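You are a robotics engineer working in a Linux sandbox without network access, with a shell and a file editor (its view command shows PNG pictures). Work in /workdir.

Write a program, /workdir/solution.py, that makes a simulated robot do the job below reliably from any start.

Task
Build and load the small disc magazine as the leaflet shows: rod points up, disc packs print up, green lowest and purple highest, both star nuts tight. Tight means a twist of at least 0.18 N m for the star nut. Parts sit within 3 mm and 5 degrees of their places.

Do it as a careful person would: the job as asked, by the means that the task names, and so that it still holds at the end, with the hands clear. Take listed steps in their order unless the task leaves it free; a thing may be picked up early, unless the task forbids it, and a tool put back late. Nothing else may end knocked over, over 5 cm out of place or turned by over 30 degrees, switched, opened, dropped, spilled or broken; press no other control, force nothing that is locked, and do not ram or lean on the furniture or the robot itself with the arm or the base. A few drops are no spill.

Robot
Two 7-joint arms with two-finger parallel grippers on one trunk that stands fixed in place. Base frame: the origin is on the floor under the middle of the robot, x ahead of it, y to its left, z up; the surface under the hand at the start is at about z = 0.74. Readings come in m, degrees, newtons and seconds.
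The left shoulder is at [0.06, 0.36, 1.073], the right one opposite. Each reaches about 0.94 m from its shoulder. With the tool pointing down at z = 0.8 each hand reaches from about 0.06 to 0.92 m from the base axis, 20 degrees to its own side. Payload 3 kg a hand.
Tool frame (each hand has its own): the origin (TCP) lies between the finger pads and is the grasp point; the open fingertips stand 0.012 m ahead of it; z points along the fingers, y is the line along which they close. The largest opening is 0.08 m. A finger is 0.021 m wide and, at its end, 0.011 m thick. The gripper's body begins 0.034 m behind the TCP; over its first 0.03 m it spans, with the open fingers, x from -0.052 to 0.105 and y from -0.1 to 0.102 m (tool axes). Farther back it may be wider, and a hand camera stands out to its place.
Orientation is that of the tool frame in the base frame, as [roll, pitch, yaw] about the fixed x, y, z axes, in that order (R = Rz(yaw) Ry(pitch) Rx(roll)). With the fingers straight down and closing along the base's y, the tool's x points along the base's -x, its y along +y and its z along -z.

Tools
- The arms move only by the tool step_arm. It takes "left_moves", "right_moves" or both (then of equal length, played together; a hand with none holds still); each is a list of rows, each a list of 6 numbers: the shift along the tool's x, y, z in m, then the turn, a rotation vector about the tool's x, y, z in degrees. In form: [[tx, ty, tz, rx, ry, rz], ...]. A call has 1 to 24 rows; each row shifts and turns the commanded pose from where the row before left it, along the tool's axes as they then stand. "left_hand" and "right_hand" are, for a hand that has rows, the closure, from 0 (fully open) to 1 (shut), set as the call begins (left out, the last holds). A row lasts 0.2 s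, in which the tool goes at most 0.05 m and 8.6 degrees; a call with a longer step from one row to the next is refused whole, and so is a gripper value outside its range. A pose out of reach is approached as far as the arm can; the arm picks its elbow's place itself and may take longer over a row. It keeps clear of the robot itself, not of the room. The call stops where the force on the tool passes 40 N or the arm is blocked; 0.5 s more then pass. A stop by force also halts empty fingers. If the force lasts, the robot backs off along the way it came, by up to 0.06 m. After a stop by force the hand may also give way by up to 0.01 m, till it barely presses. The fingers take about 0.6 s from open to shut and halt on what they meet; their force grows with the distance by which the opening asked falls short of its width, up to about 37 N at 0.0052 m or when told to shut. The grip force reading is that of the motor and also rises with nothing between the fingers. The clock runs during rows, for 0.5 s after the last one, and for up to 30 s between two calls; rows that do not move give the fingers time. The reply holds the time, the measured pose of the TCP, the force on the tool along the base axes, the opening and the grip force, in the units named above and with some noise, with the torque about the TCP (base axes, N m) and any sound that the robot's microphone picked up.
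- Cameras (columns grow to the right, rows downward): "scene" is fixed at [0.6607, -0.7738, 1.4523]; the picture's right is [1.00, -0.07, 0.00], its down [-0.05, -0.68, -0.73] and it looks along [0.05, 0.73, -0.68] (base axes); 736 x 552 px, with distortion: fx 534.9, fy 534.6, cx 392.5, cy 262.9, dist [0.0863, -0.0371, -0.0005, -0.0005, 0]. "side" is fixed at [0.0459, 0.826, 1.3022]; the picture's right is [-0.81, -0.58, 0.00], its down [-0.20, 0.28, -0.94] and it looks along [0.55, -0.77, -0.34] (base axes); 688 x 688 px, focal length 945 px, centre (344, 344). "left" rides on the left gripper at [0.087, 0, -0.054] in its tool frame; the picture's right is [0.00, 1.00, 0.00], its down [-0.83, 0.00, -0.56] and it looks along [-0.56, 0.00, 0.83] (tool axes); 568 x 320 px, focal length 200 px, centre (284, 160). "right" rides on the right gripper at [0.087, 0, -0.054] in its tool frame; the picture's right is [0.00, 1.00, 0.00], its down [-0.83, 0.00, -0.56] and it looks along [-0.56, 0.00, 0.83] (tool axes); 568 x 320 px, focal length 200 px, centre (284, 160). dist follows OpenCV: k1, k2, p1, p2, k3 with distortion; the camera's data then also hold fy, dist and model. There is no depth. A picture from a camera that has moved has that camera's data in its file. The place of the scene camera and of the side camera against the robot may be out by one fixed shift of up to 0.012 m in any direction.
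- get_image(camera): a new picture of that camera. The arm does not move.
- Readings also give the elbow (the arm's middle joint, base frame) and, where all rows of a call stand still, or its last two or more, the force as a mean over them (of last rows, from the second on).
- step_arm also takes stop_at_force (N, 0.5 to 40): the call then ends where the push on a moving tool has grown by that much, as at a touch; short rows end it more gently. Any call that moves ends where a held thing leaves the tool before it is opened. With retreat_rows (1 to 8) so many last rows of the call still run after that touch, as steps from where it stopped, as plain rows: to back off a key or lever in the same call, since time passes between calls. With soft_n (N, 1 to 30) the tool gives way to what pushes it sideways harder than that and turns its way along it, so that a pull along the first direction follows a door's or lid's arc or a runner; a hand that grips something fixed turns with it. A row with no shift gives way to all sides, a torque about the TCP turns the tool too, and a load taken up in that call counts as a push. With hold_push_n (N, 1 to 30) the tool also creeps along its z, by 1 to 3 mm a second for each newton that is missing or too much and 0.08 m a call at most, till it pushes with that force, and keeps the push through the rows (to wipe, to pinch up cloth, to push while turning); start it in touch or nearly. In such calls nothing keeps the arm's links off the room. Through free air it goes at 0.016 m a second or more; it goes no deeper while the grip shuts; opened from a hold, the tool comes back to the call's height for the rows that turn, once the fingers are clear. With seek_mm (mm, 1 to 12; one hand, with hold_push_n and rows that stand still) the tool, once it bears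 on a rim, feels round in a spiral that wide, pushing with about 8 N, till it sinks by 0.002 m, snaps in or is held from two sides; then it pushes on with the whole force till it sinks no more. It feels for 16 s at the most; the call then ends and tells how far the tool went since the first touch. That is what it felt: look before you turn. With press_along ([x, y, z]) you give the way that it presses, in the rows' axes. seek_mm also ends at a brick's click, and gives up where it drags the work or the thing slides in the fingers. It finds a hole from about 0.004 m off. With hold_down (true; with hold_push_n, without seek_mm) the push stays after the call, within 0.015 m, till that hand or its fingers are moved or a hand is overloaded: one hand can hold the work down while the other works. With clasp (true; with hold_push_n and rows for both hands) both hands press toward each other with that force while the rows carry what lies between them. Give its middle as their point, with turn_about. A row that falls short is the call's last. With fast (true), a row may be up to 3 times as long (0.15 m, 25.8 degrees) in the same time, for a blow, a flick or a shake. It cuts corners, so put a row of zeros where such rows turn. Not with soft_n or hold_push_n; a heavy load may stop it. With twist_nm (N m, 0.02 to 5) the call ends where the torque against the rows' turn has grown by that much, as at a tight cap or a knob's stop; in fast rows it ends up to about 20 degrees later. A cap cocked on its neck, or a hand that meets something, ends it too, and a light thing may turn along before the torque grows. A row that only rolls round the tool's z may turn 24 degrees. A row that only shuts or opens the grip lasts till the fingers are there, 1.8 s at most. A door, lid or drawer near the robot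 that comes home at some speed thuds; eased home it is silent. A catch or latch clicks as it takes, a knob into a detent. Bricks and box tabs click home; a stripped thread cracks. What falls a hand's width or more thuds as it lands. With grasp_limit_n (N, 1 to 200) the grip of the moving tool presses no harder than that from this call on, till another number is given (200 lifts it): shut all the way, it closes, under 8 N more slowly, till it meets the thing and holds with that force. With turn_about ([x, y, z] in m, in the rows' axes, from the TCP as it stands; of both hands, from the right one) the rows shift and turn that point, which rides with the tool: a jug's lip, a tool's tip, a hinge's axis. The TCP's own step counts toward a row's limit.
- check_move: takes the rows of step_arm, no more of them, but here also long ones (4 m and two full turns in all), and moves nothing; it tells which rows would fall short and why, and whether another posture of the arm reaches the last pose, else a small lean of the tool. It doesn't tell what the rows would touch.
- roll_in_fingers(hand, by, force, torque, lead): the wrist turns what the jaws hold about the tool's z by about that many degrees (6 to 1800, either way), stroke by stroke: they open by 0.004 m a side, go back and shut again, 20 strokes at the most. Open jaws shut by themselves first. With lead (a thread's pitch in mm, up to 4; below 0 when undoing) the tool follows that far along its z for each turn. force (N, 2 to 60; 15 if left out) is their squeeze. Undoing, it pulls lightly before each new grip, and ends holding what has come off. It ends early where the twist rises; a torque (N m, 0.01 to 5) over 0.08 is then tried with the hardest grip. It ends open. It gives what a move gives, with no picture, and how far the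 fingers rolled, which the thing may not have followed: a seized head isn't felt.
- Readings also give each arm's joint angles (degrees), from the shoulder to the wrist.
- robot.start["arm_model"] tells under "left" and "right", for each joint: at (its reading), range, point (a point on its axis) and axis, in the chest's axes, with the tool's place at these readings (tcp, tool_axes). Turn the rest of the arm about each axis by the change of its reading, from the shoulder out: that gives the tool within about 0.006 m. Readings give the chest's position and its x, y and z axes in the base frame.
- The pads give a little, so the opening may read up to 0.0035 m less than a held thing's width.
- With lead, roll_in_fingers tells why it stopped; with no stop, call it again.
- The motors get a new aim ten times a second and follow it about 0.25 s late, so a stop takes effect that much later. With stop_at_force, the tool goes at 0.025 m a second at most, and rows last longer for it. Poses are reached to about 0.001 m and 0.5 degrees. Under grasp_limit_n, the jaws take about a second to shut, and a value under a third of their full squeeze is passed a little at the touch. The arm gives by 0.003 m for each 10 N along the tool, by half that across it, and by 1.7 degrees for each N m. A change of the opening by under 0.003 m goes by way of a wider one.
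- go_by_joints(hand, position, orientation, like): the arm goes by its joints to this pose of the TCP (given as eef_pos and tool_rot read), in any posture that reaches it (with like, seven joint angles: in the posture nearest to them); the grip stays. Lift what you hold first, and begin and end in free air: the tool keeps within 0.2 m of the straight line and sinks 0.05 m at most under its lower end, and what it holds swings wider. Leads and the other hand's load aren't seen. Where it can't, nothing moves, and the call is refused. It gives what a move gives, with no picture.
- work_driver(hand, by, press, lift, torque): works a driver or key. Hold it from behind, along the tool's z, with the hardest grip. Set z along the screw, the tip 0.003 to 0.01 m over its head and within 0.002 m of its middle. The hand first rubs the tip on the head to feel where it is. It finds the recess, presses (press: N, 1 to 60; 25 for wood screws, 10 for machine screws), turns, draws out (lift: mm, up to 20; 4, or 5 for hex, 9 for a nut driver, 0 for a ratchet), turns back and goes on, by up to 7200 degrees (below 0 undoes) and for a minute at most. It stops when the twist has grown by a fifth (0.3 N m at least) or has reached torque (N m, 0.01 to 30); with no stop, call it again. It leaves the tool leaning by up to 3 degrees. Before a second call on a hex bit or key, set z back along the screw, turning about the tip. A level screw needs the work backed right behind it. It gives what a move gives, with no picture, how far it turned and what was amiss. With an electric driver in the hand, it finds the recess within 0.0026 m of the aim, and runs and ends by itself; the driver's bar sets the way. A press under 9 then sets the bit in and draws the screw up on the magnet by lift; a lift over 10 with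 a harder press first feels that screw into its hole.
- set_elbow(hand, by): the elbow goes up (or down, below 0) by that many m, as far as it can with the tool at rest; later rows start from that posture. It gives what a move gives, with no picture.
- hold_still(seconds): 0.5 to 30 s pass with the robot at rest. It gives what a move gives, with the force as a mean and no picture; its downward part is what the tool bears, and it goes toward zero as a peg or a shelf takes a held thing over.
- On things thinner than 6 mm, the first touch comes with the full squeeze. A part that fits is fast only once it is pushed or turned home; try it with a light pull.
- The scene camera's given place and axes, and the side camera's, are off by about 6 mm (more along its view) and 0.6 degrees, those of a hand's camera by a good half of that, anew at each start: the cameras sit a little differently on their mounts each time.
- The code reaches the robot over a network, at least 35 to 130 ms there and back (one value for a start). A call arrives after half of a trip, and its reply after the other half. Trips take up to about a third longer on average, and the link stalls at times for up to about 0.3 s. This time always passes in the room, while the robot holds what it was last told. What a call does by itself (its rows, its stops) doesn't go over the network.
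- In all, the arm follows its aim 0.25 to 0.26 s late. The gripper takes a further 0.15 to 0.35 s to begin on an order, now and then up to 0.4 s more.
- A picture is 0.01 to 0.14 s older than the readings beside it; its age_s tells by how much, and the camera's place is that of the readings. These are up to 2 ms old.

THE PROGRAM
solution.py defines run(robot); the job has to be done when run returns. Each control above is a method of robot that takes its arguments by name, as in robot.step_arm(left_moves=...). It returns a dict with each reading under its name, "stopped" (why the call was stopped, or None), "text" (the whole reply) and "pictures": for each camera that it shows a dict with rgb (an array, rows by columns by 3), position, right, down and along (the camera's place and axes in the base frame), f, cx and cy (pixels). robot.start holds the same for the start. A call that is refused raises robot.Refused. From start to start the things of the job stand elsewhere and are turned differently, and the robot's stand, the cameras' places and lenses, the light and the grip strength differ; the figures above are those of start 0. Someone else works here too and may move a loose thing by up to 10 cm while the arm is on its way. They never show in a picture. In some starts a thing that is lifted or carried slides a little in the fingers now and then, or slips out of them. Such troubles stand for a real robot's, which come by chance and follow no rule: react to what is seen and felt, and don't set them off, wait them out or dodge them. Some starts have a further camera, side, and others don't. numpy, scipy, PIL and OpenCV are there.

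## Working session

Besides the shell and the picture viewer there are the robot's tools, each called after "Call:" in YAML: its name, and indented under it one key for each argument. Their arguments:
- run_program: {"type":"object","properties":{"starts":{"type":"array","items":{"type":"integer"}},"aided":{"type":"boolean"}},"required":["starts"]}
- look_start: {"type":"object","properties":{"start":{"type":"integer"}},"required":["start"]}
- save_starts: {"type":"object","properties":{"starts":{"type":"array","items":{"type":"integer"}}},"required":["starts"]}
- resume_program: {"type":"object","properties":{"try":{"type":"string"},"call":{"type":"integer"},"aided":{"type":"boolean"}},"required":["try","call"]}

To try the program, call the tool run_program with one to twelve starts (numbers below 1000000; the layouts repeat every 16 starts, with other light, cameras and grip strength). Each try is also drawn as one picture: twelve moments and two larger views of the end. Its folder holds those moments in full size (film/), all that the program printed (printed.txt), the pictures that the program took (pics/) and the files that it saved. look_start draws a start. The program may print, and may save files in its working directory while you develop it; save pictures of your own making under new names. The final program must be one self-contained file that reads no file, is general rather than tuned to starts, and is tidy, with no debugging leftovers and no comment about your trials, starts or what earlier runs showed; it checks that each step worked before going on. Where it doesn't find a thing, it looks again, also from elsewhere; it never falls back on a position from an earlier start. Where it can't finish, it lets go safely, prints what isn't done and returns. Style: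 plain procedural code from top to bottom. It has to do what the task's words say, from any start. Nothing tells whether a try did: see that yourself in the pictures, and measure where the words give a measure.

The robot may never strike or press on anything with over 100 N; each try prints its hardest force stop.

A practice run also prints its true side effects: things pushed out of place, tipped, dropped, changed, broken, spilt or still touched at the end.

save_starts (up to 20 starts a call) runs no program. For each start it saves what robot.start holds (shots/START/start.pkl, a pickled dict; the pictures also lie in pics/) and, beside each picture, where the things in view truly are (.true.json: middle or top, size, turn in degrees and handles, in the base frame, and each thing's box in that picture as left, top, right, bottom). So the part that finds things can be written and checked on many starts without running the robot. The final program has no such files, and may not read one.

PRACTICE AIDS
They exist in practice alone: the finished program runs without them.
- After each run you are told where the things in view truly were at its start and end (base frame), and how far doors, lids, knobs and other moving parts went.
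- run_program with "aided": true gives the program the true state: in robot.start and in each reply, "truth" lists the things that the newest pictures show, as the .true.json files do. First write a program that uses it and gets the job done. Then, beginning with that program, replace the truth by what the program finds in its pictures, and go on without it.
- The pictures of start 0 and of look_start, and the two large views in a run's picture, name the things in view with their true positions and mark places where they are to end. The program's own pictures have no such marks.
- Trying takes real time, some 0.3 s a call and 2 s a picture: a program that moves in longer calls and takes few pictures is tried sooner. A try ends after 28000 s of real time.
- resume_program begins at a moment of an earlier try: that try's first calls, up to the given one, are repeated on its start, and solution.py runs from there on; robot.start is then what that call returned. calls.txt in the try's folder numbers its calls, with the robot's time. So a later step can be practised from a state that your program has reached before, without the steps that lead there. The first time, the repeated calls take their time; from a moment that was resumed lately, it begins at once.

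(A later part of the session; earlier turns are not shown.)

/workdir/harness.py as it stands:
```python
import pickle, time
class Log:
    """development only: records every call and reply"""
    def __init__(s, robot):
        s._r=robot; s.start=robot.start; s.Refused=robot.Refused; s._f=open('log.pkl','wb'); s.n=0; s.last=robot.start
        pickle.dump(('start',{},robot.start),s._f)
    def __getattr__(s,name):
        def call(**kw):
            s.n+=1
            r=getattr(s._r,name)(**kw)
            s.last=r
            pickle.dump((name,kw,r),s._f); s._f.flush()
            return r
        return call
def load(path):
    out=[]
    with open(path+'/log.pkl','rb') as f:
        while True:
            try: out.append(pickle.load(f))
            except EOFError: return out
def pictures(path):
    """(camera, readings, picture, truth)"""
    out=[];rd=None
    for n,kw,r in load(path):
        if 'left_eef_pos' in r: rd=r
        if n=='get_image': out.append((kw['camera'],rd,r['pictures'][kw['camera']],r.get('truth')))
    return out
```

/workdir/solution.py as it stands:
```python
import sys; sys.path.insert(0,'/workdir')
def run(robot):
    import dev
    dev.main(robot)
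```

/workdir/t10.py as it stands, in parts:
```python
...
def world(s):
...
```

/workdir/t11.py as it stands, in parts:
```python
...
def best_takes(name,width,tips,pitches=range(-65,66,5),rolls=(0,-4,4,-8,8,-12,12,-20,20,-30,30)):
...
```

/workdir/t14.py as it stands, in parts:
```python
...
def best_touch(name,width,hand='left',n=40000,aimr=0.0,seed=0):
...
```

View /workdir/v/a.png

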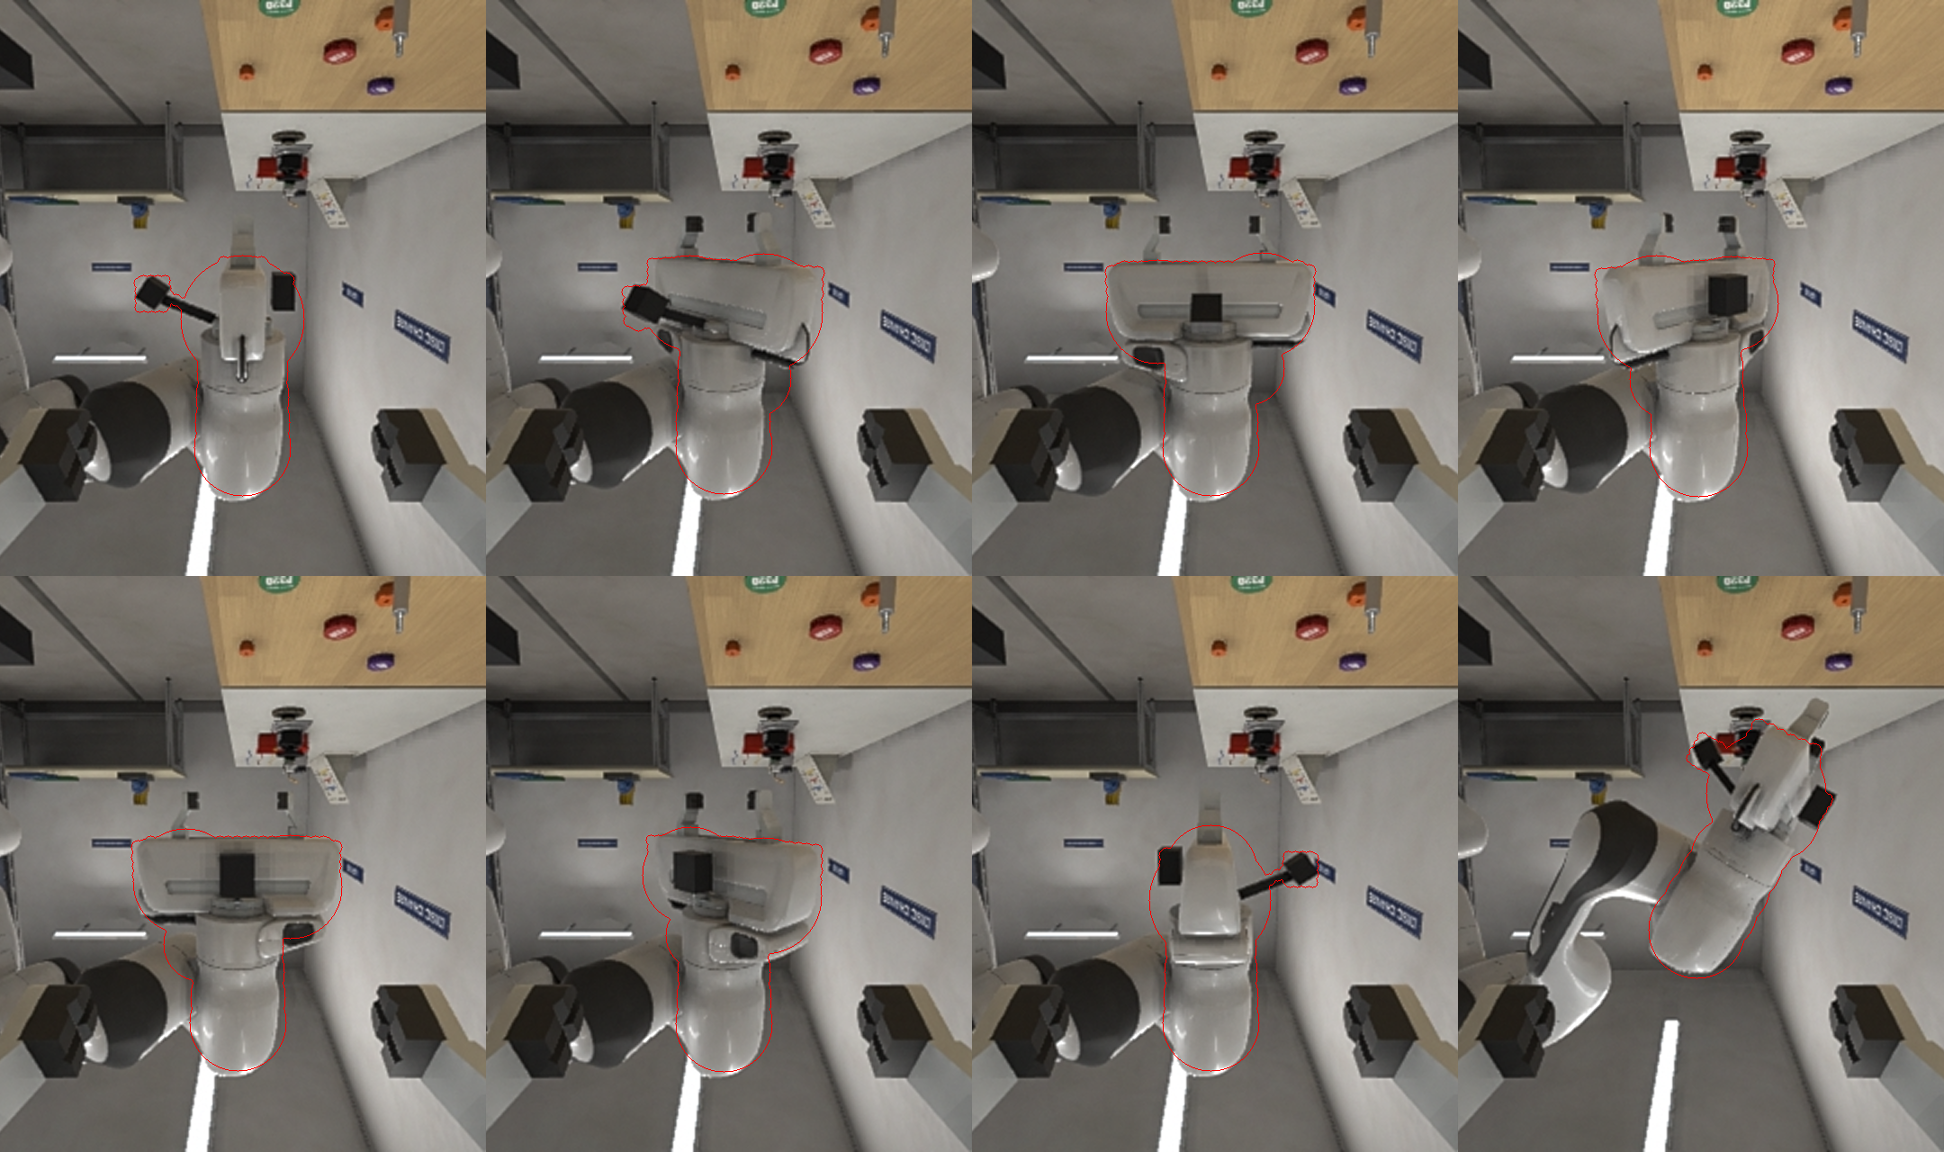

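```bash
cd /workdir && cat > t15.py <<'E'
from t11 import *
world(10);best_takes('cylinder',.016,.0385,range(-30,31,3),(0,-4,4,-8,8,-12,12));best_takes('cylinder',.034,.026,range(-30,31,3),(0,-4,4,-8,8,-12,12))
from t14 import best_touch
for w in (0,0.08):print(w,best_touch('cylinder',w))
E
python t15.py
```

```text
cylinder 0.016 0.0385 [0.865 0.229] base [0.73 0.02] 3317
   ('left', 6, 0, -178, 124, 4) (0.6, 'rod 2', [0.0, -0.054, -0.08, 0.056])
   ('left', -6, 0, 2, 56, 4) (-0.4, 'rod 3', [0.069, 0.0, -0.073, 0.007])
   ('left', -6, 4, 2, 56, 7) (0.8, 'rod 1', [0.0, 0.054, -0.08, 0.056])
   ('left', 6, -4, -178, 124, 7) (0.8, 'rod 1', [0.0, -0.054, -0.08, 0.056])
   ('left', 6, -8, -183, 129, 6) (2.6, 'rod 4', [0.0, 0.054, -0.08, 0.056])
   ('left', -6, 8, -3, 51, 6) (2.6, 'rod 4', [0.0, -0.054, -0.08, 0.056])
   ('left', 6, -12, -189, 134, 4) (3.1, 'rod 4', [0.0, 0.054, -0.08, 0.056])
   ('left', -6, 12, -4, 51, 7) (2.8, 'rod 1', [0.0, 0.054, -0.08, 0.056])
cylinder 0.034 0.026 [0.865 0.229] base [0.73 0.02] 3200
   ('left', 6, 0, -178, 124, 3) (-1.7, 'rod 2', [0.0, -0.054, -0.08, 0.056])
   ('left', -6, 0, -3, 51, 3) (-3.7, 'rod 4', [0.0, -0.054, -0.08, 0.056])
   ('left', -6, 4, 2, 56, 5) (-0.6, 'rod 1', [0.0, 0.054, -0.08, 0.056])
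   ('left', 6, -4, -178, 124, 5) (-0.6, 'rod 1', [0.0, -0.054, -0.08, 0.056])
   ('left', -6, 8, -3, 51, 5) (-1.2, 'rod 4', [0.0, -0.054, -0.08, 0.056])
   ('left', 6, -8, -183, 129, 5) (-1.2, 'rod 4', [0.0, 0.054, -0.08, 0.056])
   ('left', -6, 12, -4, 51, 5) (1.0, 'rod 2', [0.0, 0.0, -0.112, 0.061])
   ('left', 6, -12, -184, 129, 5) (1.0, 'rod 2', [0.0, 0.0, -0.112, 0.061])
0 [(np.float64(10.8), array([   0.869,    0.225,    0.805,  -14.087,   -6.809, -187.44 ]), 'ball', -18), (np.float64(10.8), array([   0.869,    0.225,    0.805,  -14.092,   -6.809, -187.443]), 'ball', -17)]
0.08 [(np.float64(13.4), array([  0.854,   0.191,   0.823, -27.788,  -2.551, -20.767]), 'ball', -17), (np.float64(13.1), array([  0.854,   0.191,   0.823, -27.72 ,  -2.403, -21.226]), 'ball', -40)]
```

```bash
cd /workdir && grep -l "0.0557\|0.0795" -r . --include=*.py | head; for d in runs/00[3-9]_* runs/01[01]_* runs/014_*; do echo "== $d $(wc -l < $d/calls.txt) $(grep -c . $d/printed.txt)"; done; grep -h -i "touch\|hardest" runs/014_*/printed.txt | cut -c1-220 | head -20; python - <<'E'
from harness import load
L=load('runs/020_start48'); print(L[0][2].keys()); import json; print(json.dumps(L[0][2]['arm_model'])[:1500])
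E
```

```text
./prog_v1.py
./safe_v1.py
./old/prog.py
./old/p5.py
== runs/003_start0 51 73
== runs/004_start0 56 104
== runs/005_start0 186 176
== runs/006_start0 142 36
== runs/007_start0 52 29
== runs/008_start0 87 42
== runs/009_start0 99 23
== runs/010_start0 179 96
== runs/011_start0 198 21
== runs/014_start11 74 1
== runs/014_start18 75 1
== runs/014_start4 73 1
== runs/014_start9 71 1
dict_keys(['stopped', 'text', 'time', 'left_eef_pos', 'left_tool_rot', 'left_contact_force', 'left_torque', 'left_width', 'left_grasp_force', 'left_joint angles', 'left_elbow', 'right_eef_pos', 'right_tool_rot', 'right_contact_force', 'right_torque', 'right_width', 'right_grasp_force', 'right_joint angles', 'right_elbow', 'chest position', 'chest axes', 'truth', 'pictures', 'arm_model'])
{"left": {"at": [13.7, 3.52, 6.82, 104.25, -0.44, 72.26, 20.64], "range": [[-164.0, 164.0], [-99.0, 99.0], [-164.0, 164.0], [6.0, 174.0], [-164.0, 164.0], [-33.0, 179.0], [-209.0, 119.0]], "point": [[0.06, 0.36, 0.0], [0.06, 0.36, 0.0], [0.0789, 0.3554, 0.3154], [0.156, 0.3265, 0.3104], [0.522, 0.1893, 0.2719], [0.522, 0.1893, 0.2719], [0.6043, 0.1583, 0.1649]], "axis": [[0.0, 0.0, -1.0], [0.2369, 0.9715, 0.0], [-0.0597, 0.0145, -0.9981], [0.3503, 0.9366, -0.0073], [-0.8913, 0.3357, 0.3048], [0.3525, 0.9358, -0.0001], [0.0001, 0.0, 1.0]], "slides": [false, false, false, false, false, false, false], "tcp": [0.6043, 0.1583, 0.0649], "tool_axes": [[-1.0, -0.0001, 0.0001], [-0.0001, 1.0, 0.0], [-0.0001, 0.0, -1.0]]}, "right": {"at": [6.2, -21.16, 6.61, 146.19, 2.92, 54.88, 10.69], "range": [[-164.0, 164.0], [-99.0, 99.0], [-164.0, 164.0], [6.0, 174.0], [-164.0, 164.0], [-33.0, 179.0], [-209.0, 119.0]], "point": [[0.06, -0.36, 0.0], [0.06, -0.36, 0.0], [-0.0534, -0.3723, 0.2947], [0.0216, -0.3546, 0.3243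], [0.376, -0.2834, 0.1707], [0.376, -0.2834, 0.1707], [0.4624, -0.2671, 0.0637]], "axis": [[0.0, 0.0, 1.0], [-0.108, 0.9942, 0.0], [-0.3589, -0.039, 0.9326], [-0.2141, 0.9759, -0.0416], [0.8037, 0.1518, -0.5753], [-0.1855, 0.9826, 0.0], [0.0, 0.0, -1.0]], "slides": [false, false, false, false, false, false, false], "tcp": [0.4624, -0.2671, -0.0363], "tool_axes": [[-1.0, 0.0, 0.0], [0.0, 1.0, 0.0], [0.0, 0.0, -1.0]]}}
```

```bash
cd /workdir && head -c 2500 runs/011_start0/solution.py; echo; cut -c1-200 runs/011_start0/printed.txt; echo; cut -c1-160 runs/010_start0/printed.txt | head -100
```

```text
import sys; sys.path.insert(0,'/workdir')
from devlib import *
import devlib,io,contextlib
def run(robot):
    D=Dev(robot);B=np.array([.7301,-.03]);h='right'
    def pick(h,xy,z,R,w,zup=.93):
      with contextlib.redirect_stdout(io.StringIO()):
        D.go(h,[*xy,zup],R,**{h+'_hand':float(1-w/.08)});D.go(h,[*xy,z+.03],R,pad=2);D.go(h,[*xy,z],R,step=.015,pad=2);settle(D,h,[*xy,z],R)
      grip(D,h,0)
      with contextlib.redirect_stdout(io.StringIO()):up(D,h,zup)
    def place(h,xy,z0,z1,R,w,name,zup=.93,f=6):
        with contextlib.redirect_stdout(io.StringIO()):
            D.go(h,[*xy,zup],R);D.go(h,[*xy,z0],R,step=.03,pad=2)
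        settle(D,h,[*xy,z0],R);lower(D,h,z1,f);truth(D,name)
    pick(h,[.747,-.152],.7605,down(108),.045)
    truth(D,'star nut')
    place(h,B+[0,-.052],.892,.87,down(20),None,'star nut',f=3)
    D.shot('side');D.shot('right')
    for i in range(3):
        D.r=robot.roll_in_fingers(hand=h,by=1800,force=15,torque=.25,lead=1.0)
        print([l for l in D.r['text'].split('\n') if not l.startswith(('left','chest'))]);truth(D,'star nut')
        print([k for k in D.r if not k.startswith(('left','right','chest'))])
        D.shot('side')
        if D.r['stopped']:break
    up(D,h,.93);D.shot('right')

grip 0 0.0289 37.4 [-0.6, -2.0, 0.3] 265.1 None
   T star nut [0.748, -0.151, 0.919] -12.0 1 [0.91, 0.928]
   T star nut [0.867, -0.063, 0.749] -118.0 0 [0.74, 0.758]
settle3 right [ 0.7306 -0.0824  0.8917] err [ 0.5 -0.4 -0.3] [ 0.1  0.1 -0. ] None t 275.7 F [0.3, 0.6, -0.7] w 0.0289 37.1
lower right [ 0.73   -0.0823  0.8814] err [-0.6  0.1 11.4] [-0.  -0.1  0. ] stopped in row 4 (right hand): the force on the tool changed by as much as was asked; the commanded pose now lies on the row
    ["stopped in row 4 (right hand): the force on the tool changed by as much as was asked; the commanded pose now lies on the row's line, as far along as the tool got"]
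   T star nut [0.73, -0.082, 0.87] -100.0 0 [0.861, 0.879]
   T star nut [0.867, -0.063, 0.749] -118.0 0 [0.74, 0.758]
['time: 343.4', 'right_eef_pos: [0.73, -0.0824, 0.8784]', 'right_tool_rot: [-179.5, 0.1, 90.0]', 'right_contact_force: [-0.8, -0.2, -0.3]', 'right_mean force: [-0.26, 0.05, -0.15]', 'right_torque: [0.
   T star nut [0.73, -0.082, 0.868] -30.0 0 [0.859, 0.877]
   T star nut [0.867, -0.063, 0.749] -118.0 0 [0.74, 0.758]
['stopped', 'text', 'time', 'fingers rolled', 'strokes', 'truth', 'pictures']
['time: 409.4', 'right_eef_pos: [0.7299, -0.0823, 0.8759]', 'right_tool_rot: [179.9, 0.3, 89.2]', 'right_contact_force: [-0.1, 0.2, -1.2]', 'right_mean force: [0.11, 0.1, -0.15]', 'right_torque: [-0.0
   T star nut [0.73, -0.082, 0.865] 151.0 0 [0.856, 0.874]
   T star nut [0.867, -0.063, 0.749] -118.0 0 [0.74, 0.758]
['stopped', 'text', 'time', 'fingers rolled', 'strokes', 'truth', 'pictures']
['time: 448.7', 'right_eef_pos: [0.7304, -0.0824, 0.8749]', 'right_tool_rot: [-179.9, -0.2, 153.5]', 'right_contact_force: [0.4, -0.2, -0.4]', 'right_mean force: [0.08, -0.08, 0.1]', 'right_torque: [0
   T star nut [0.73, -0.082, 0.864] -129.0 0 [0.855, 0.873]
   T star nut [0.867, -0.063, 0.749] -118.0 0 [0.74, 0.758]
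['stopped', 'text', 'time', 'fingers rolled', 'strokes', 'truth', 'pictures']
up right [ 0.7289 -0.0815  0.9297] err [-1.5  0.9 -0.3] [0. 0. 0.] None t 449.8 F [1.1, -0.2, 0.6] w 0.0454 0.0

go right [ 0.4986 -0.4008  1.0505] err [-1.4 -0.8  0.5] [-0.1 -0.1 -0.1] None t 1.6 F [0.4, 0.2, 0.5] w 0.0803 0.1
grip 0 0.0 28.8 [0.3, -0.2, 0.5] 11.8 None
settle3 left [ 0.7301 -0.0305  0.8249] err [ 0.  -0.5 -0.1] [ 0.2 -0.2  0. ] None t 22.0 F [0.6, -0.6, -0.5] w 0.0 28.2
lower left [ 0.7309 -0.0299  0.8001] err [0.8 0.6 5.1] [ 0.  -0.2  0. ] stopped in row 6 (left hand): the force on the tool changed by as much as was asked; the
    ["stopped in row 6 (left hand): the force on the tool changed by as much as was asked; the commanded pose now lies on the row's line, as far along as the to
   T lift cylinder [0.739, 0.105, 0.764] 124.0 0 [0.74, 0.789]
grip 0.02 0.02 0.1 [-0.4, 2.0, 0.7] 25.2 None
up left [ 0.7312 -0.0295  0.9296] err [ 0.4  0.4 -0.4] [-0.1  0.  -0. ] None t 26.7 F [0.9, -0.4, -1.1] w 0.02 0.2
   T lift cylinder [0.739, 0.105, 0.764] 124.0 0 [0.74, 0.789]
grip 0 0.0485 38.2 [-0.1, -0.4, -0.1] 38.6 None
settle3 left [ 0.7301 -0.0299  0.822 ] err [0.  0.1 0. ] [-0.2 -0.1 -0.2] None t 47.9 F [0.1, -0.4, -1.6] w 0.0485 37.1
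lower left [ 0.7305 -0.0298  0.8005] err [0.4 0.1 5.5] [ 0.1 -0.1 -0. ] stopped in row 6 (left hand): the force on the tool changed by as much as was asked; the
    ["stopped in row 6 (left hand): the force on the tool changed by as much as was asked; the commanded pose now lies on the row's line, as far along as the to
   T lift plate [0.73, -0.03, 0.79] -142.0 0 [0.783, 0.798]
grip 0.06 0.0605 0.0 [0.3, 0.1, 0.4] 51.5 None
up left [ 0.7285 -0.0318  0.9292] err [-1.  -1.7 -0.8] [-0.1 -0.  -0. ] None t 53.0 F [0.3, 0.4, -0.4] w 0.0605 0.1
   T lift plate [0.729, -0.03, 0.775] -142.0 0 [0.768, 0.782]
grip 0 0.0092 37.1 [-0.1, 0.2, -0.3] 62.9 None
settle3 left [ 0.7119 -0.0557  0.8656] err [-0.2 -0.2 -0.4] [ 0.1 -0.1  0.1] None t 72.7 F [0.5, 1.3, -0.7] w 0.0092 36.7
lower left [ 0.7122 -0.0554  0.8418] err [0.3 0.3 7.8] [-0.2 -0.  -0. ] stopped in row 7 (left hand): the force on the tool changed by as much as was asked; the
    ["stopped in row 7 (left hand): the force on the tool changed by as much as was asked; the commanded pose now lies on the row's line, as far along as the to
grip 0.018 0.018 0.1 [0.7, 0.0, 0.7] 76.2 None
up left [ 0.7127 -0.0539  0.9698] err [ 1.5  0.5 -0.2] [0. 0. 0.] None t 77.8 F [-0.4, 0.7, -0.3] w 0.018 0.1
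grip 0 0.0089 36.5 [-0.4, 0.2, -0.4] 83.9 None
settle3 left [ 0.748  -0.0553  0.8653] err [-0.1  0.2 -0.7] [ 0.1 -0.1 -0.2] None t 92.8 F [0.4, 0.5, -0.4] w 0.0089 37.0
lower left [ 0.7482 -0.0554  0.8418] err [ 0.2 -0.1  7.8] [0. 0. 0.] stopped in row 7 (left hand): the force on the tool changed by as much as was asked; the co
    ["stopped in row 7 (left hand): the force on the tool changed by as much as was asked; the commanded pose now lies on the row's line, as far along as the to
grip 0.018 0.0176 0.0 [2.9, 0.6, 0.0] 96.0 None
up left [ 0.746  -0.0522  0.9701] err [-2.3  1.3  0.1] [-0.1 -0.2  0.3] None t 99.0 F [-0.2, 0.2, -0.2] w 0.018 0.1
grip 0 0.0092 36.7 [0.3, 0.4, -0.8] 108.5 None
settle3 left [ 0.7126 -0.0041  0.8658] err [ 0.5  0.4 -0.2] [-0.22  0.2   0.29] None t 118.1 F [1.6, -0.1, -0.6] w 0.0092 37.6
lower left [ 0.713  -0.0043  0.8447] err [ 0.4 -0.2 10.7] [ 0.37  0.   -0.1 ] stopped in row 7 (left hand): the force on the tool changed by as much as was aske
    ["stopped in row 7 (left hand): the force on the tool changed by as much as was asked; the commanded pose now lies on the row's line, as far along as the to
grip 0.018 0.0174 0.0 [-5.6, -3.5, 2.5] 121.5 None
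up left [ 0.7129 -0.0037  0.9687] err [ 1.7  2.8 -1.3] [ 0.07  0.1  -0.1 ] None t 123.0 F [1.4, 0.1, -1.2] w 0.0179 0.1
grip 0 0.0089 37.0 [-0.4, -1.3, -0.1] 133.2 None
settle3 left [ 0.7484 -0.005   0.8659] err [ 0.3 -0.5 -0.1] [-0.13  0.1   0.19] None t 142.6 F [-0.4, 0.4, -1.0] w 0.0089 36.7
lower left [ 0.7479 -0.0048  0.8426] err [-0.5  0.2  8.6] [ 0.  -0.1 -0. ] stopped in row 7 (left hand): the force on the tool changed by as much as was asked; 
    ["stopped in row 7 (left hand): the force on the tool changed by as much as was asked; the commanded pose now lies on the row's line, as far along as the to
grip 0.018 0.018 0.0 [0.0, 0.0, 0.1] 145.7 None
up left [ 0.7472 -0.003   0.97  ] err [-0.7  0.7  0. ] [0.1 0.1 0. ] None t 147.3 F [-0.3, 0.0, 0.6] w 0.018 0.1
   T guide rod [0.712, -0.056, 0.801] -88.0 0 [0.748, 0.854]
   T guide rod [0.748, -0.056, 0.801] -88.0 0 [0.748, 0.854]
   T guide rod [0.712, -0.005, 0.801] -88.0 0 [0.748, 0.854]
   T guide rod [0.748, -0.005, 0.801] -88.0 0 [0.748, 0.854]
go left [0.4994 0.3968 1.0517] err [-0.6 -3.2  1.7] [-0.2 -0.2  0.1] None t 150.8 F [0.1, 0.1, 1.0] w 0.018 0.1
grip 0 0.0482 37.0 [-0.7, 0.0, -0.4] 164.4 None
settle3 right [ 0.7298 -0.0298  0.8778] err [-0.3  0.2 -0.2] [0.4 0.  0.1] None t 173.4 F [0.7, 0.3, -0.5] w 0.0482 36.8
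lower right [ 0.7305 -0.0315  0.8206] err [ 0.7 -1.7  9.6] [0. 0. 0.] stopped in row 14 (right hand): the force on the tool changed by as much as was asked; the
    ["stopped in row 14 (right hand): the force on the tool changed by as much as was asked; the commanded pose now lies on the row's line, as far along as the 
   T fine disc pack [0.731, -0.031, 0.811] -6.0 0 [0.803, 0.819]
grip 0.06 0.0603 0.0 [0.0, 0.3, -0.2] 178.3 None
up right [ 0.7305 -0.0311  0.9291] err [-0.2  0.3 -0.9] [0.  0.1 0. ] None t 179.6 F [-0.7, -0.2, -0.5] w 0.0603 0.1
   T fine disc pack [0.731, -0.03, 0.79] -6.0 0 [0.782, 0.797]
grip 0 0.0481 37.5 [0.9, -0.8, 0.0] 191.9 None
settle3 right [ 0.7301 -0.0296  0.8776] err [ 0.   0.4 -0.4] [-0.   0.2  0.1] None t 202.5 F [0.0, -0.4, 0.0] w 0.0481 37.0
lower right [ 0.7296 -0.0298  0.8266] err [-0.5 -0.2  0.6] [-0.  -0.5  0. ] None t 205.2 F [0.3, 0.0, -0.1] w 0.0481 36.9
   T medium disc pack [0.73, -0.03, 0.818] -58.0 0 [0.81, 0.825]
grip 0.06 0.0601 0.0 [-0.3, -0.1, 1.4] 206.9 None
up right [ 0.7284 -0.0299  0.9303] err [-1.3  0.   0.3] [ 0.1 -0.  -0. ] None t 208.2 F [0.7, 0.2, 0.1] w 0.0601 0.1
   T medium disc pack [0.73, -0.03, 0.805] -58.0 0 [0.797, 0.812]
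grip 0 0.0483 37.1 [-0.5, 0.1, 0.1] 220.9 None
settle3 right [ 0.7301 -0.0294  0.8779] err [ 0.   0.6 -0.1] [-0.2  0.2  0.3] None t 231.5 F [-0.2, -0.1, -0.4] w 0.0483 37.2
lower right [ 0.7295 -0.0302  0.8413] err [-0.6 -0.8  0.3] [0. 0. 0.] None t 233.6 F [0.9, -0.4, -0.7] w 0.0483 36.9
   T coarse disc pack [0.73, -0.03, 0.832] 72.0 0 [0.824, 0.84]
grip 0.06 0.0605 0.1 [0.1, -0.1, -0.4] 234.8 None
up right [ 0.7296 -0.0317  0.9298] err [ 0.1 -1.4 -0.2] [0.  0.1 0. ] None t 235.9 F [1.1, -0.1, -0.7] w 0.0605 0.0
   T coarse disc pack [0.73, -0.03, 0.819] 72.0 0 [0.812, 0.827]
grip 0 0.0577 36.3 [0.4, 0.2, 0.0] 246.6 None
settle3 right [ 0.7301 -0.0308  0.8793] err [ 0.  -0.8 -0.7] [-0.3 -0.   0.3] None t 257.8 F [0.4, 0.6, -1.1] w 0.0577 36.8
lower right [ 0.7303 -0.0296  0.8596] err [0.2 1.2 9.6] [ 0.3  0.  -0.3] stopped in row 6 (right hand): the force on the tool changed by as much as was asked; t
    ["stopped in row 6 (right hand): the force on the tool changed by as much as was asked; the commanded pose now lies on the row's line, as far along as the t
   T ring plate [0.73, -0.03, 0.851] -90.0 0 [0.845, 0.856]
grip 0.075 0.075 0.0 [-0.4, 0.1, 0.3] 260.7 None
up right [ 0.7287 -0.031   0.9308] err [-1.6 -1.4  0.8] [0. 0. 0.] None t 261.9 F [0.1, -1.0, 0.1] w 0.075 0.1
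   T ring plate [0.73, -0.029, 0.85] -90.0 0 [0.845, 0.855]
Traceback (most recent call last):
  File "solution.py", line 38, in run
    pick(h,[.747,-.152],.759,down(18),.05)
    ~~~~^^^^^^^^^^^^^^^^^^^^^^^^^^^^^^^^^^
  File "solution.py", line 8, in pick
    D.go(h,[*xy,zup],R,**{h+'_hand':float(1-w/.08)});D.go(h,[*xy,z+.03],R,pad=2);D.go(h,[*xy,z],R,step=.015,pad=2);settle(D,h,[*xy,z],R)
                                                                                                                   ~~~~~~^^^^^^^^^^^^^^^
  File "/workdir/devlib.py", line 40, in settle
    D.r=D.robot.step_arm(**{h+'_moves':[[float(x) for x in list(R0.inv().apply(e)*g)+list(np.degrees(er)*g)],[0]*6,[0]*6]})
        ~~~~~~~~~~~~~~~~^^^^^^^^^^^^^^^^^^^^^^^^^^^^^^^^^^^^^^^^^^^^^^^^^^^^^^^^^^^^^^^^^^^^^^^^^^^^^^^^^^^^^^^^^^^^^^^^^^^
Refused: row 1 steps farther than a row can; nothing moved
```

```bash
cd /workdir && cat > t16.py <<'E'
import numpy as np,os
from harness import load
from scipy.spatial.transform import Rotation as R
np.set_printoptions(suppress=True,linewidth=200,precision=1)
for k in range(3,10):
    p='runs/%03d_start0'%k
    if not os.path.exists(p+'/log.pkl'):print(p,'no log');continue
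    L=load(p);n0=0
    for i,(n,kw,r) in enumerate(L):
        if n=='step_arm' and r['stopped'] and 'force' in r['stopped']:
            h='left' if 'left_moves' in kw else 'right'
            T=np.array(r[h+'_eef_pos']);M=R.from_euler('xyz',r[h+'_tool_rot'],degrees=True).as_matrix()
            P=[((np.array([0.7301,-.03+y,0.8615])-T)@M*1000) for y in(-.052,.052)];q=min(P,key=np.linalg.norm)
            if q[2]<-20 and np.linalg.norm(q)<200:print(k,i,h,q,'z',T[2])
E
python t16.py | head -70
```

```text
runs/003_start0 no log
runs/004_start0 no log
runs/005_start0 no log
runs/006_start0 no log
runs/007_start0 no log
runs/008_start0 no log
runs/009_start0 no log
```

```bash
cd /workdir && for k in 6 7 8 9; do echo "=== $k"; head -c 1300 runs/00${k}_start0/solution.py; echo; cut -c1-130 runs/00${k}_start0/printed.txt | head -45; done
```

```text
=== 6
import sys; sys.path.insert(0,'/workdir')
from devlib import *
import io,contextlib
def run(robot):
    D=Dev(robot);S=np.array([.7301,-.082,0]);h='right'
    D.go('left',[.5,.4,1.05],down(0))
    def probe(yaw,x,y):
        with contextlib.redirect_stdout(io.StringIO()):
            R=down(yaw);p=S-R.apply([x,y,0]);p[2]=.845
            D.go(h,p,R,pad=1,right_hand=1.0);settle(D,h,p,R,tol=.0005,n=2)
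            q=p.copy();q[2]=.777;D.r=robot.step_arm(right_moves=D.rows(h,q,R,.003)[:24],stop_at_force=2.5)
            p1,R1=D.pose(h);s=D.r['stopped'];F=R1.inv().apply(D.r['right_contact_force'])
            loc=R1.inv().apply(S+[0,0,.8595]-p1)
            up(D,h,.845)
        print(yaw,'stud in tool',np.round(loc*1000,1),'STOP' if s else 'free',np.round(F,1))
    D.go(h,[.73,-.125,.92],down(90))
    for x,y in((-.018,.05),(-.024,.05),(-.028,.05),(-.032,.05),(-.036,.05),(-.040,.05),(-.034,.037),(-.040,.037),(-.045,.037),(-.045,.026),(-.040,.026),(-.050,.026),(-.045,.02),(-.045,0),(-.03,0),(-.053,0),(-.057,0),(-.045,-.026),(-.040,-.037),(-.034,-.05)):probe(90,x,y)
    D.go(h,[.73,-.125,.92],down(90));D.go(h,[.73,-.125,.92],down(-90))
    for x,y in((.024,.05),(.030,.05),(.036,.05),(.036,.037),(.036,0),(.045,.026),(.045,0),(.052,0),(.065,0),(.08,0),(.095,0),(.09,.02)):probe(-90,x,y)

go left [0.498  0.3986 1.0502] err [-2.  -1.4  0.2] [0.2 0.  0.1] None t 1.8 F [0.2, -0.6, -0.8] w 0.0802 0.0
go right [ 0.7304 -0.1246  0.9209] err [0.4 0.4 0.9] [ 0.1 -0.1 -0.1] None t 4.8 F [0.0, -0.2, 1.2] w 0.0803 0.1
90 stud in tool [-18.1  51.1 -22.6] STOP [-0.5 -0.7 -1.1]
90 stud in tool [-23.8  49.1 -24.6] STOP [ 0.  -0.4 -1.1]
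90 stud in tool [-28.2  50.3 -26.5] STOP [ 0.5 -0.4  0.6]
90 stud in tool [-32.   50.4 -29. ] STOP [-0.5 -0.7 -0.3]
90 stud in tool [-36.7  50.6 -32. ] STOP [ 0.6 -0.4  0.6]
90 stud in tool [-39.4  48.7 -34.5] STOP [ 0.5 -0.2  0.8]
90 stud in tool [-34.   38.3 -32.3] STOP [0.9 0.8 0.5]
90 stud in tool [-39.5  37.1 -38.1] STOP [ 0.8  0.3 -0.1]
90 stud in tool [-45.4  37.8 -44.6] STOP [ 0.1 -0.2  0.3]
90 stud in tool [-44.   26.4 -50. ] STOP [-0.1  0.2 -0.6]
90 stud in tool [-40.   25.8 -45.4] STOP [-0.1 -0.1 -0.4]
90 stud in tool [-49.7  25.4 -58.9] STOP [-0.4  0.2 -0.5]
90 stud in tool [-43.2  20.2 -53.3] STOP [0.5 0.1 0.3]
90 stud in tool [-45.3  -0.2 -41.8] STOP [-0.   0.1  0. ]
90 stud in tool [-29.8   0.3 -30.8] STOP [-0.8 -0.5 -1.3]
90 stud in tool [-53.3   0.5 -42.1] STOP [-0.4 -0.6 -0.3]
90 stud in tool [-56.5  -0.1 -59.1] STOP [-0.5 -1.6 -0.2]
90 stud in tool [-45.1 -25.1 -64.4] STOP [ 2.1 -0.7 -0.2]
90 stud in tool [-40.3 -35.8 -48.6] STOP [-0.1  0.8 -0.1]
90 stud in tool [-34.3 -51.1 -38.6] STOP [ 0.3  1.6 -0.2]
go right [ 0.7312 -0.1254  0.9207] err [ 1.2 -0.4  0.7] [-0.1  0.  -0. ] None t 122.4 F [0.6, 0.5, 0.3] w 0.0 28.1
go right [ 0.7298 -0.1246  0.9205] err [-0.2  0.4  0.5] [-0.4  0.4  0.3] None t 127.5 F [-0.5, -0.2, 0.1] w 0.0 28.3
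-90 stud in tool [ 24.8  50.  -25.7] STOP [ 0.9  0.9 -0.1]
-90 stud in tool [ 30.1  48.7 -29. ] STOP [ 0.4 -1.   0.1]
-90 stud in tool [ 36.2  49.9 -33. ] STOP [-0.1  0.6 -0.1]
-90 stud in tool [ 36.8  37.1 -37.5] STOP [-0.8 -0.2 -0.9]
-90 stud in tool [ 36.2  -0.3 -47.9] STOP [ 1.  -1.  -0.3]
-90 stud in tool [ 46.2  25.3 -55.7] STOP [-0.7 -0.   0.3]
-90 stud in tool [ 45.   -0.3 -70.6] STOP [-0.   0.9  0.5]
-90 stud in tool [ 51.4  -0.1 -76.1] STOP [-1.5 -0.1  1. ]
-90 stud in tool [ 66.   -0.  -70.5] STOP [-0.4 -0.3  0.4]
-90 stud in tool [ 78.7  -0.  -56.3] STOP [ 2.2 -0.5 -0.7]
-90 stud in tool [ 94.    1.  -45.6] STOP [ 0.6 -0.4  0. ]
-90 stud in tool [ 90.   19.  -82.6] free [ 0.5 -1.1 -0.7]
=== 7
import sys; sys.path.insert(0,'/workdir')
from devlib import *
import io,contextlib
def run(robot):
    D=Dev(robot);S=np.array([.7301,-.082,0]);h='right'
    D.go('left',[.5,.4,1.05],down(0))
    def probe(yaw,x,y,S=S,top=.8595,mode=0):
        with contextlib.redirect_stdout(io.StringIO()):
            R=down(yaw);p=S-R.apply([x,y,0]);p[2]=top+.03
            D.go(h,p,R,right_hand=1.0);p[2]=top-.0145
            D.go(h,p,R,pad=1,right_hand=1.0);settle(D,h,p,R,tol=.0005,n=2)
        print('probe',yaw,x,y)
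        if mode==0:
            q=p.copy();q[2]=top-.08;D.r=robot.step_arm(right_moves=D.rows(h,q,R,.003)[:24],stop_at_force=2.5)
            p1,R1=D.pose(h);print(np.round(R1.inv().apply(S+[0,0,top]-p1)*1000,1),D.r['stopped'])
        for i in range(14):
            D.r=robot.step_arm(right_moves=[[0,0,.002,0,0,0],[0]*6,[0]*6])
            p1,R1=D.pose(h);F=R1.inv().apply(D.r['right_mean force'])
            print('  ',np.round(R1.inv().apply(S+[0,0,top]-p1)*1000,1),np.round(F,1),np.round(R1.inv().apply(D.r['right_torque']),2),D.r['stopped'])
            if np.linalg.norm(F)>8:break
        D.shot('side');D.shot('scene')
        with contextlib.redirect_stdout(io.StringIO()): up(D,h,top+.04)
    D.go(h,[.73,-.125,.92],down(90))
    probe(90,-.018,.05)
    probe(90,-.0,.05,mode
go left [0.498  0.3986 1.0502] err [-2.  -1.4  0.2] [0.2 0.  0.1] None t 1.8 F [0.2, -0.6, -0.8] w 0.0802 0.0
go right [ 0.7304 -0.1246  0.9209] err [0.4 0.4 0.9] [ 0.1 -0.1 -0.1] None t 4.8 F [0.0, -0.2, 1.2] w 0.0803 0.1
probe 90 -0.018 0.05
[-18.5  49.2 -22.7] stopped in row 5 (right hand): the force on the tool changed by as much as was asked; the commanded pose now l
   [-18.4  49.2 -22.7] [ 0.3  0.9 -3.2] [-0.14 -0.05 -0.03] None
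   [-18.3  49.2 -22.8] [ 1.1  1.6 -6.4] [-0.25 -0.14 -0.08] None
   [-18.4  49.2 -22.8] [ 1.3  2.4 -8.2] [-0.43 -0.16 -0.07] None
probe 90 -0.0 0.05
   [  0.7  50.2 -17.4] [0.2 0.2 0.1] [-0.02 -0.01 -0.01] None
   [  0.7  50.3 -19.4] [-0.1  0.3 -0. ] [-0.02  0.03 -0.  ] None
   [  0.7  50.1 -20.5] [ 0.2  0.2 -2.1] [-0.13  0.02 -0.02] None
   [  0.6  50.1 -20.5] [-1.1  2.8 -4.7] [-0.17  0.05  0.05] None
   [  0.6  50.1 -20.5] [-1.1  0.6 -7.8] [-0.39  0.04  0.03] None
   [  0.6  50.1 -20.6] [  1.2   5.6 -11.4] [-0.45 -0.04 -0.03] None
probe 90 -0.04 0.037
[-38.5  35.6 -38. ] stopped in row 10 (right hand): the force on the tool changed by as much as was asked; the commanded pose now 
   [-38.5  35.7 -37.9] [ 3.2  3.5 -4.1] [ 0.05 -0.25 -0.24] None
   [-38.4  35.6 -38. ] [ 2.5  3.9 -6.8] [-0.05 -0.36 -0.27] None
probe 90 -0.0 -0.05
   [  0.5 -49.8 -15.9] [-0.1 -0.1 -0.1] [-0.01 -0.01 -0.01] None
   [  0.5 -49.7 -17.2] [0.4 0.4 0.1] [-0.01  0.    0.01] None
   [  0.4 -49.9 -19.4] [-0.3 -0.2  0.1] [-0.01  0.01  0.02] None
   [  0.4 -50.  -20.6] [-0.2 -0.1  0.3] [-0.01  0.02  0.  ] None
   [  0.5 -49.8 -23.1] [-0.1 -0.2  0. ] [ 0.    0.   -0.02] None
   [  0.6 -49.7 -24.6] [ 0.1 -0.  -0.3] [-0.02 -0.02 -0.02] None
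   [  0.5 -49.7 -26.6] [-0.2  0.2  0.3] [-0.   -0.    0.01] None
   [  0.5 -49.4 -27.2] [ 0.2  0.1 -1.8] [0.12 0.01 0.  ] None
   [  0.5 -49.2 -27.3] [ 1.  2. -6.] [ 0.38 -0.04  0.04] None
   [  0.7 -49.3 -27.2] [ 0.7  1.6 -8.8] [0.48 0.02 0.05] None
=== 8
import sys; sys.path.insert(0,'/workdir')
from devlib import *
import io,contextlib
def run(robot):
    D=Dev(robot);S=np.array([.7301,-.082,0]);h='right'
    D.go('left',[.5,.4,1.05],down(0))
    def probe(yaw,x,y):
        with contextlib.redirect_stdout(io.StringIO()):
            R=down(yaw);p=S-R.apply([x,y,0]);p[2]=.845
            D.go(h,p,R,pad=1,right_hand=1.0);settle(D,h,p,R,tol=.0005,n=2)
            q=p.copy();q[2]=.777;D.r=robot.step_arm(right_moves=D.rows(h,q,R,.003)[:24],stop_at_force=2.5)
            p1,R1=D.pose(h);s=D.r['stopped'];F=R1.inv().apply(D.r['right_contact_force'])
            loc=R1.inv().apply(S+[0,0,.8595]-p1)
            up(D,h,.845)
        print(yaw,'stud in tool',np.round(loc*1000,1),'STOP' if s else 'free',np.round(F,1))
    D.go(h,[.73,-.125,.92],down(90))
    for x,y in((0,-.032),(0,-.065),(0,-.08),(0,-.095),(0,-.104),(0,-.112),(-.025,-.08),(-.04,-.07),(-.05,-.055),(-.025,-.03),(-.025,-.018),(-.025,.018),(-.022,0),(-.048,-.021),(-.048,-.016),(-.048,.016),(-.055,-.012),(-.06,0)):probe(90,x,y)
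    D.go(h,[.73,-.125,.92],down(90));D.go(h,[.73,-.125,.92],down(-90))
    for x,y in((0,.032),(0,.065),(0,.08),(0,.095),(0,.108),(0,.118),(.03,.09),(.05,.06),(.056,.055),(.025,0),(.025,.018),(.025,-.018),(.036,-.015),(.05,.015),(.05,-.015),(.105,0),(.112
go left [0.498  0.3986 1.0502] err [-2.  -1.4  0.2] [0.2 0.  0.1] None t 1.8 F [0.2, -0.6, -0.8] w 0.0802 0.0
go right [ 0.7304 -0.1246  0.9209] err [0.4 0.4 0.9] [ 0.1 -0.1 -0.1] None t 4.8 F [0.0, -0.2, 1.2] w 0.0803 0.1
90 stud in tool [-13.6 -23.2  -0.1] STOP [ 1.   0.7 -2.4]
90 stud in tool [ -0.8 -63.8 -27.3] STOP [-0.1  0.  -0.1]
90 stud in tool [  0.2 -79.7 -31. ] STOP [-0.4 -0.5 -0.3]
90 stud in tool [ -0.3 -95.5 -31. ] STOP [ 0.6  0.3 -1. ]
90 stud in tool [  -0.6 -104.1  -48.1] STOP [ 0.7 -0.7 -0.1]
90 stud in tool [  -0.8 -111.8  -79.4] STOP [-0.2 -0.2  0.9]
90 stud in tool [-24.  -79.1 -31. ] STOP [-0.1 -0.1 -0.8]
90 stud in tool [-39.3 -70.6 -45.8] STOP [ 0.3 -0.1 -0.1]
90 stud in tool [-50.2 -54.5 -57.9] STOP [ 0.9 -1.   0.5]
90 stud in tool [-24.4 -30.5 -31. ] STOP [-0.4 -0.2 -0.2]
90 stud in tool [-25.2 -18.  -30.9] STOP [0.1 0.7 0.2]
90 stud in tool [-24.7  17.6 -30.8] STOP [ 0.7 -0.6 -0.3]
90 stud in tool [-22.3   0.2 -31. ] STOP [-0.6  0.2 -0. ]
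90 stud in tool [-48.  -21.3 -59. ] STOP [-0.2 -0.9  0.4]
90 stud in tool [-47.5 -15.1 -42. ] STOP [ 0.9 -0.4  0.2]
90 stud in tool [-47.1  16.2 -42. ] STOP [ 0.5  0.9 -1.2]
90 stud in tool [-54.2 -13.2 -42. ] STOP [ 0.6  0.2 -0.1]
90 stud in tool [-59.8  -0.8 -84.3] free [ 0.7  0.1 -0.1]
go right [ 0.7306 -0.1257  0.9205] err [ 0.6 -0.7  0.5] [-0.3  0.  -0.2] None t 121.0 F [-0.4, 0.1, 0.1] w 0.0001 28.8
go right [ 0.7302 -0.1244  0.9201] err [0.2 0.6 0.1] [-0.12  0.19  9.3 ] None t 126.3 F [0.2, 0.2, 0.4] w 0.0001 28.7
Traceback (most recent call last):
  File "solution.py", line 19, in run
    for x,y in((0,.032),(0,.065),(0,.08),(0,.095),(0,.108),(0,.118),(.03,.09),(.05,.06),(.056,.055),(.025,0),(.025,.018),(.025,-.0
                                                                                                                                  
  File "solution.py", line 10, in probe
    D.go(h,p,R,pad=1,right_hand=1.0);settle(D,h,p,R,tol=.0005,n=2)
                                     ~~~~~~^^^^^^^^^^^^^^^^^^^^^^^
  File "/workdir/devlib.py", line 40, in settle
    D.r=D.robot.step_arm(**{h+'_moves':[[float(x) for x in list(R0.inv().apply(e)*g)+list(np.degrees(er)*g)],[0]*6,[0]*6]})
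        ~~~~~~~~~~~~~~~~^^^^^^^^^^^^^^^^^^^^^^^^^^^^^^^^^^^^^^^^^^^^^^^^^^^^^^^^^^^^^^^^^^^^^^^^^^^^^^^^^^^^^^^^^^^^^^^^^^^
Refused: row 1 steps farther than a row can; nothing moved
=== 9
import sys; sys.path.insert(0,'/workdir')
from devlib import *
import io,contextlib
def run(robot):
    D=Dev(robot);S=np.array([.7301,-.082,0]);h='right'
    D.go('left',[.5,.4,1.05],down(0))
    def probe(yaw,x,y):
        with contextlib.redirect_stdout(io.StringIO()):
            R=down(yaw);p=S-R.apply([x,y,0]);p[2]=.845
            D.go(h,p,R,pad=1,right_hand=1.0);settle(D,h,p,R,tol=.0005,n=2)
            q=p.copy();q[2]=.777;D.r=robot.step_arm(right_moves=D.rows(h,q,R,.003)[:24],stop_at_force=2.5)
            p1,R1=D.pose(h);s=D.r['stopped'];F=R1.inv().apply(D.r['right_contact_force'])
            loc=R1.inv().apply(S+[0,0,.8595]-p1)
            up(D,h,.845)
        print(yaw,'stud in tool',np.round(loc*1000,1),'STOP' if s else 'free',np.round(F,1))
    D.go(h,[.73,-.125,.92],down(-90))
    for x,y in((0,.032),(0,.065),(0,.08),(0,.095),(0,.108),(0,.118),(.03,.09),(.05,.06),(.056,.055),(.025,0),(.025,.018),(.025,-.018),(.036,-.015),(.05,.015),(.05,-.015),(.105,0),(.112,0),(.09,.014),(.031,0),(.034,-.012),(.04,-.012)):probe(-90,x,y)

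go left [0.498  0.3985 1.0502] err [-2.  -1.5  0.2] [0.2 0.  0.1] None t 1.8 F [0.1, -0.6, -0.7] w 0.0802 0.0
go right [ 0.7313 -0.1257  0.92  ] err [ 1.3 -0.7  0. ] [-0.1 -0.1  0.4] None t 4.8 F [0.0, -0.5, 0.8] w 0.0803 0.1
-90 stud in tool [13.6 23.6  1.3] STOP [ 0.2 -0.4 -0.8]
-90 stud in tool [  0.2  65.1 -20.8] STOP [ 0.8 -1.4 -0. ]
-90 stud in tool [  0.1  79.9 -25.2] STOP [-0.3 -0.1 -0.1]
-90 stud in tool [ -1.1  93.7 -30.9] STOP [-0.5  0.3  0. ]
-90 stud in tool [ -1.8 109.3 -55.5] STOP [ 0.2 -0.1 -0.2]
-90 stud in tool [ -0.3 117.6 -83. ] free [ 0.7 -0.4 -0.2]
-90 stud in tool [ 28.8  89.4 -31. ] STOP [ 0.1 -0.6  0.2]
-90 stud in tool [ 48.9  60.5 -48.2] STOP [-0.5 -0.2 -0.4]
-90 stud in tool [ 56.5  55.4 -69. ] STOP [-0.7 -0.2 -0.1]
-90 stud in tool [ 23.1  -0.  -31.1] STOP [-1.4 -0.4 -1.3]
-90 stud in tool [ 24.7  18.1 -31.1] STOP [-0.3  0.9  0.4]
-90 stud in tool [ 24.9 -16.9 -31.2] STOP [-0.2 -0.5 -0.7]
-90 stud in tool [ 36.8 -15.  -48.1] STOP [-0.6 -0.4 -0.7]
-90 stud in tool [ 51.2  16.2 -71.5] STOP [0.3 0.9 0.9]
-90 stud in tool [ 50.3 -14.7 -81.1] free [ 0.4 -0.5  1. ]
-90 stud in tool [104.7  -0.6 -55.8] STOP [ 0.4 -0.1  0.6]
-90 stud in tool [112.   -0.9 -74.5] STOP [-0.9 -0.2 -0.1]
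-90 stud in tool [ 90.1  15.5 -62.7] STOP [0.1 0.1 1.2]
-90 stud in tool [ 30.   -1.  -30.9] STOP [-0.  -0.2  0.2]
-90 stud in tool [ 33.3 -12.1 -31.4] STOP [-1.4  0.4  0.1]
-90 stud in tool [ 40.6 -13.  -70.6] STOP [-0.9 -1.  -0.1]
```

```bash
cd /workdir && cut -c1-200 runs/020_start50/dbg.txt | tail -9; cut -c1-200 runs/020_start51/dbg.txt | tail -12; grep -n "drag\|DRAG" -A3 runs/020_start52/dbg.txt | cut -c1-200
```

```text
[151] DBG DRAGGED red 45 from [0.645 0.115 0.74 ] expected [0.601 0.09  0.74 ] [   0.6      0.089    0.772   13.062  -43.168 -162.766] [-0.4, 1.3, 2.4] chest axes: [[1.0, 0.0, 0.0], [0.0, 1.0, 0.0], [
[166] DBG search red [0.601 0.09  0.747] [0.93 0.99 0.95 0.99 0.12] [0.6204 0.102  0.7469] [0. 0. 1.]
[166] DBG FOUND red [0.6204 0.102  0.7469] tilt 0.0 truth [{'centre': [0.62, 0.103, 0.747], 'yaw': -61.0, 'tilt': 0, 'foot_top_z': [0.74, 0.755]}]
[166] DBG drag cylinder left [  0.565   0.29    0.801  -0.741  -0.671 -47.837] [ 0.043 -0.025  0.   ]
[168] DBG measure cylinder [-0.2  0.4] 1.0
[172] DBG DRAGGED cylinder 1 from [0.564 0.29  0.74 ] expected [0.608 0.265 0.74 ] [  0.61    0.264   0.794  -0.726  -0.39  -47.701] [0.5, -0.3, 0.2] chest axes: [[1.0, 0.0, 0.0], [0.0, 1.0, 0.0], [0.
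[186] DBG search cylinder [0.607 0.266 0.758] [0.82 0.84 0.16] [0.5897 0.2767 0.7525] [ 0.877 -0.48  -0.   ]
[186] DBG FOUND cylinder [0.5897 0.2767 0.7525] tilt 90.0 truth [{'centre': [0.596, 0.273, 0.753], 'yaw': 61.0, 'tilt': 90, 'foot_top_z': [0.735, 0.771]}]
[186] DBG real time 853 cwd /workdir/runs/020_start50
                     ~~~~~~~~~~~~~~~~~~~~~~~~~~~~~~~~~~~~~~~^^^^^^^^^^^^^^^^
  File "/workdir/exp2.py", line 4, in go
    P.find_everything()
    ~~~~~~~~~~~~~~~~~^^
  File "/workdir/prog.py", line 777, in find_everything
    calibrate(hand, state["things"]["base"], views)
    ~~~~~~~~~^^^^^^^^^^^^^^^^^^^^^^^^^^^^^^^^^^^^^^
  File "/workdir/prog.py", line 741, in calibrate
    raise Mishap("The %s hand's pictures of the base do not agree." % hand)
prog.Mishap: The right hand's pictures of the base do not agree.

[36] DBG real time 85 cwd /workdir/runs/020_start51
9:[61] DBG drag plate right [  0.803   0.01    0.77   23.752 -10.575 135.   ] [-0.   -0.06  0.  ]
10-[64] DBG measure plate [1.  0.6] 1.0
11-[85] DBG search plate [ 0.805 -0.055  0.753] [0.89 0.19] [ 0.8051 -0.0544  0.7528] [-0. -0.  1.]
12-[85] DBG FOUND plate [ 0.8051 -0.0544  0.7528] tilt 0.0 truth [{'centre': [0.805, -0.054, 0.747], 'yaw': 130.0, 'tilt': 0, 'foot_top_z': [0.74, 0.754]}]
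```

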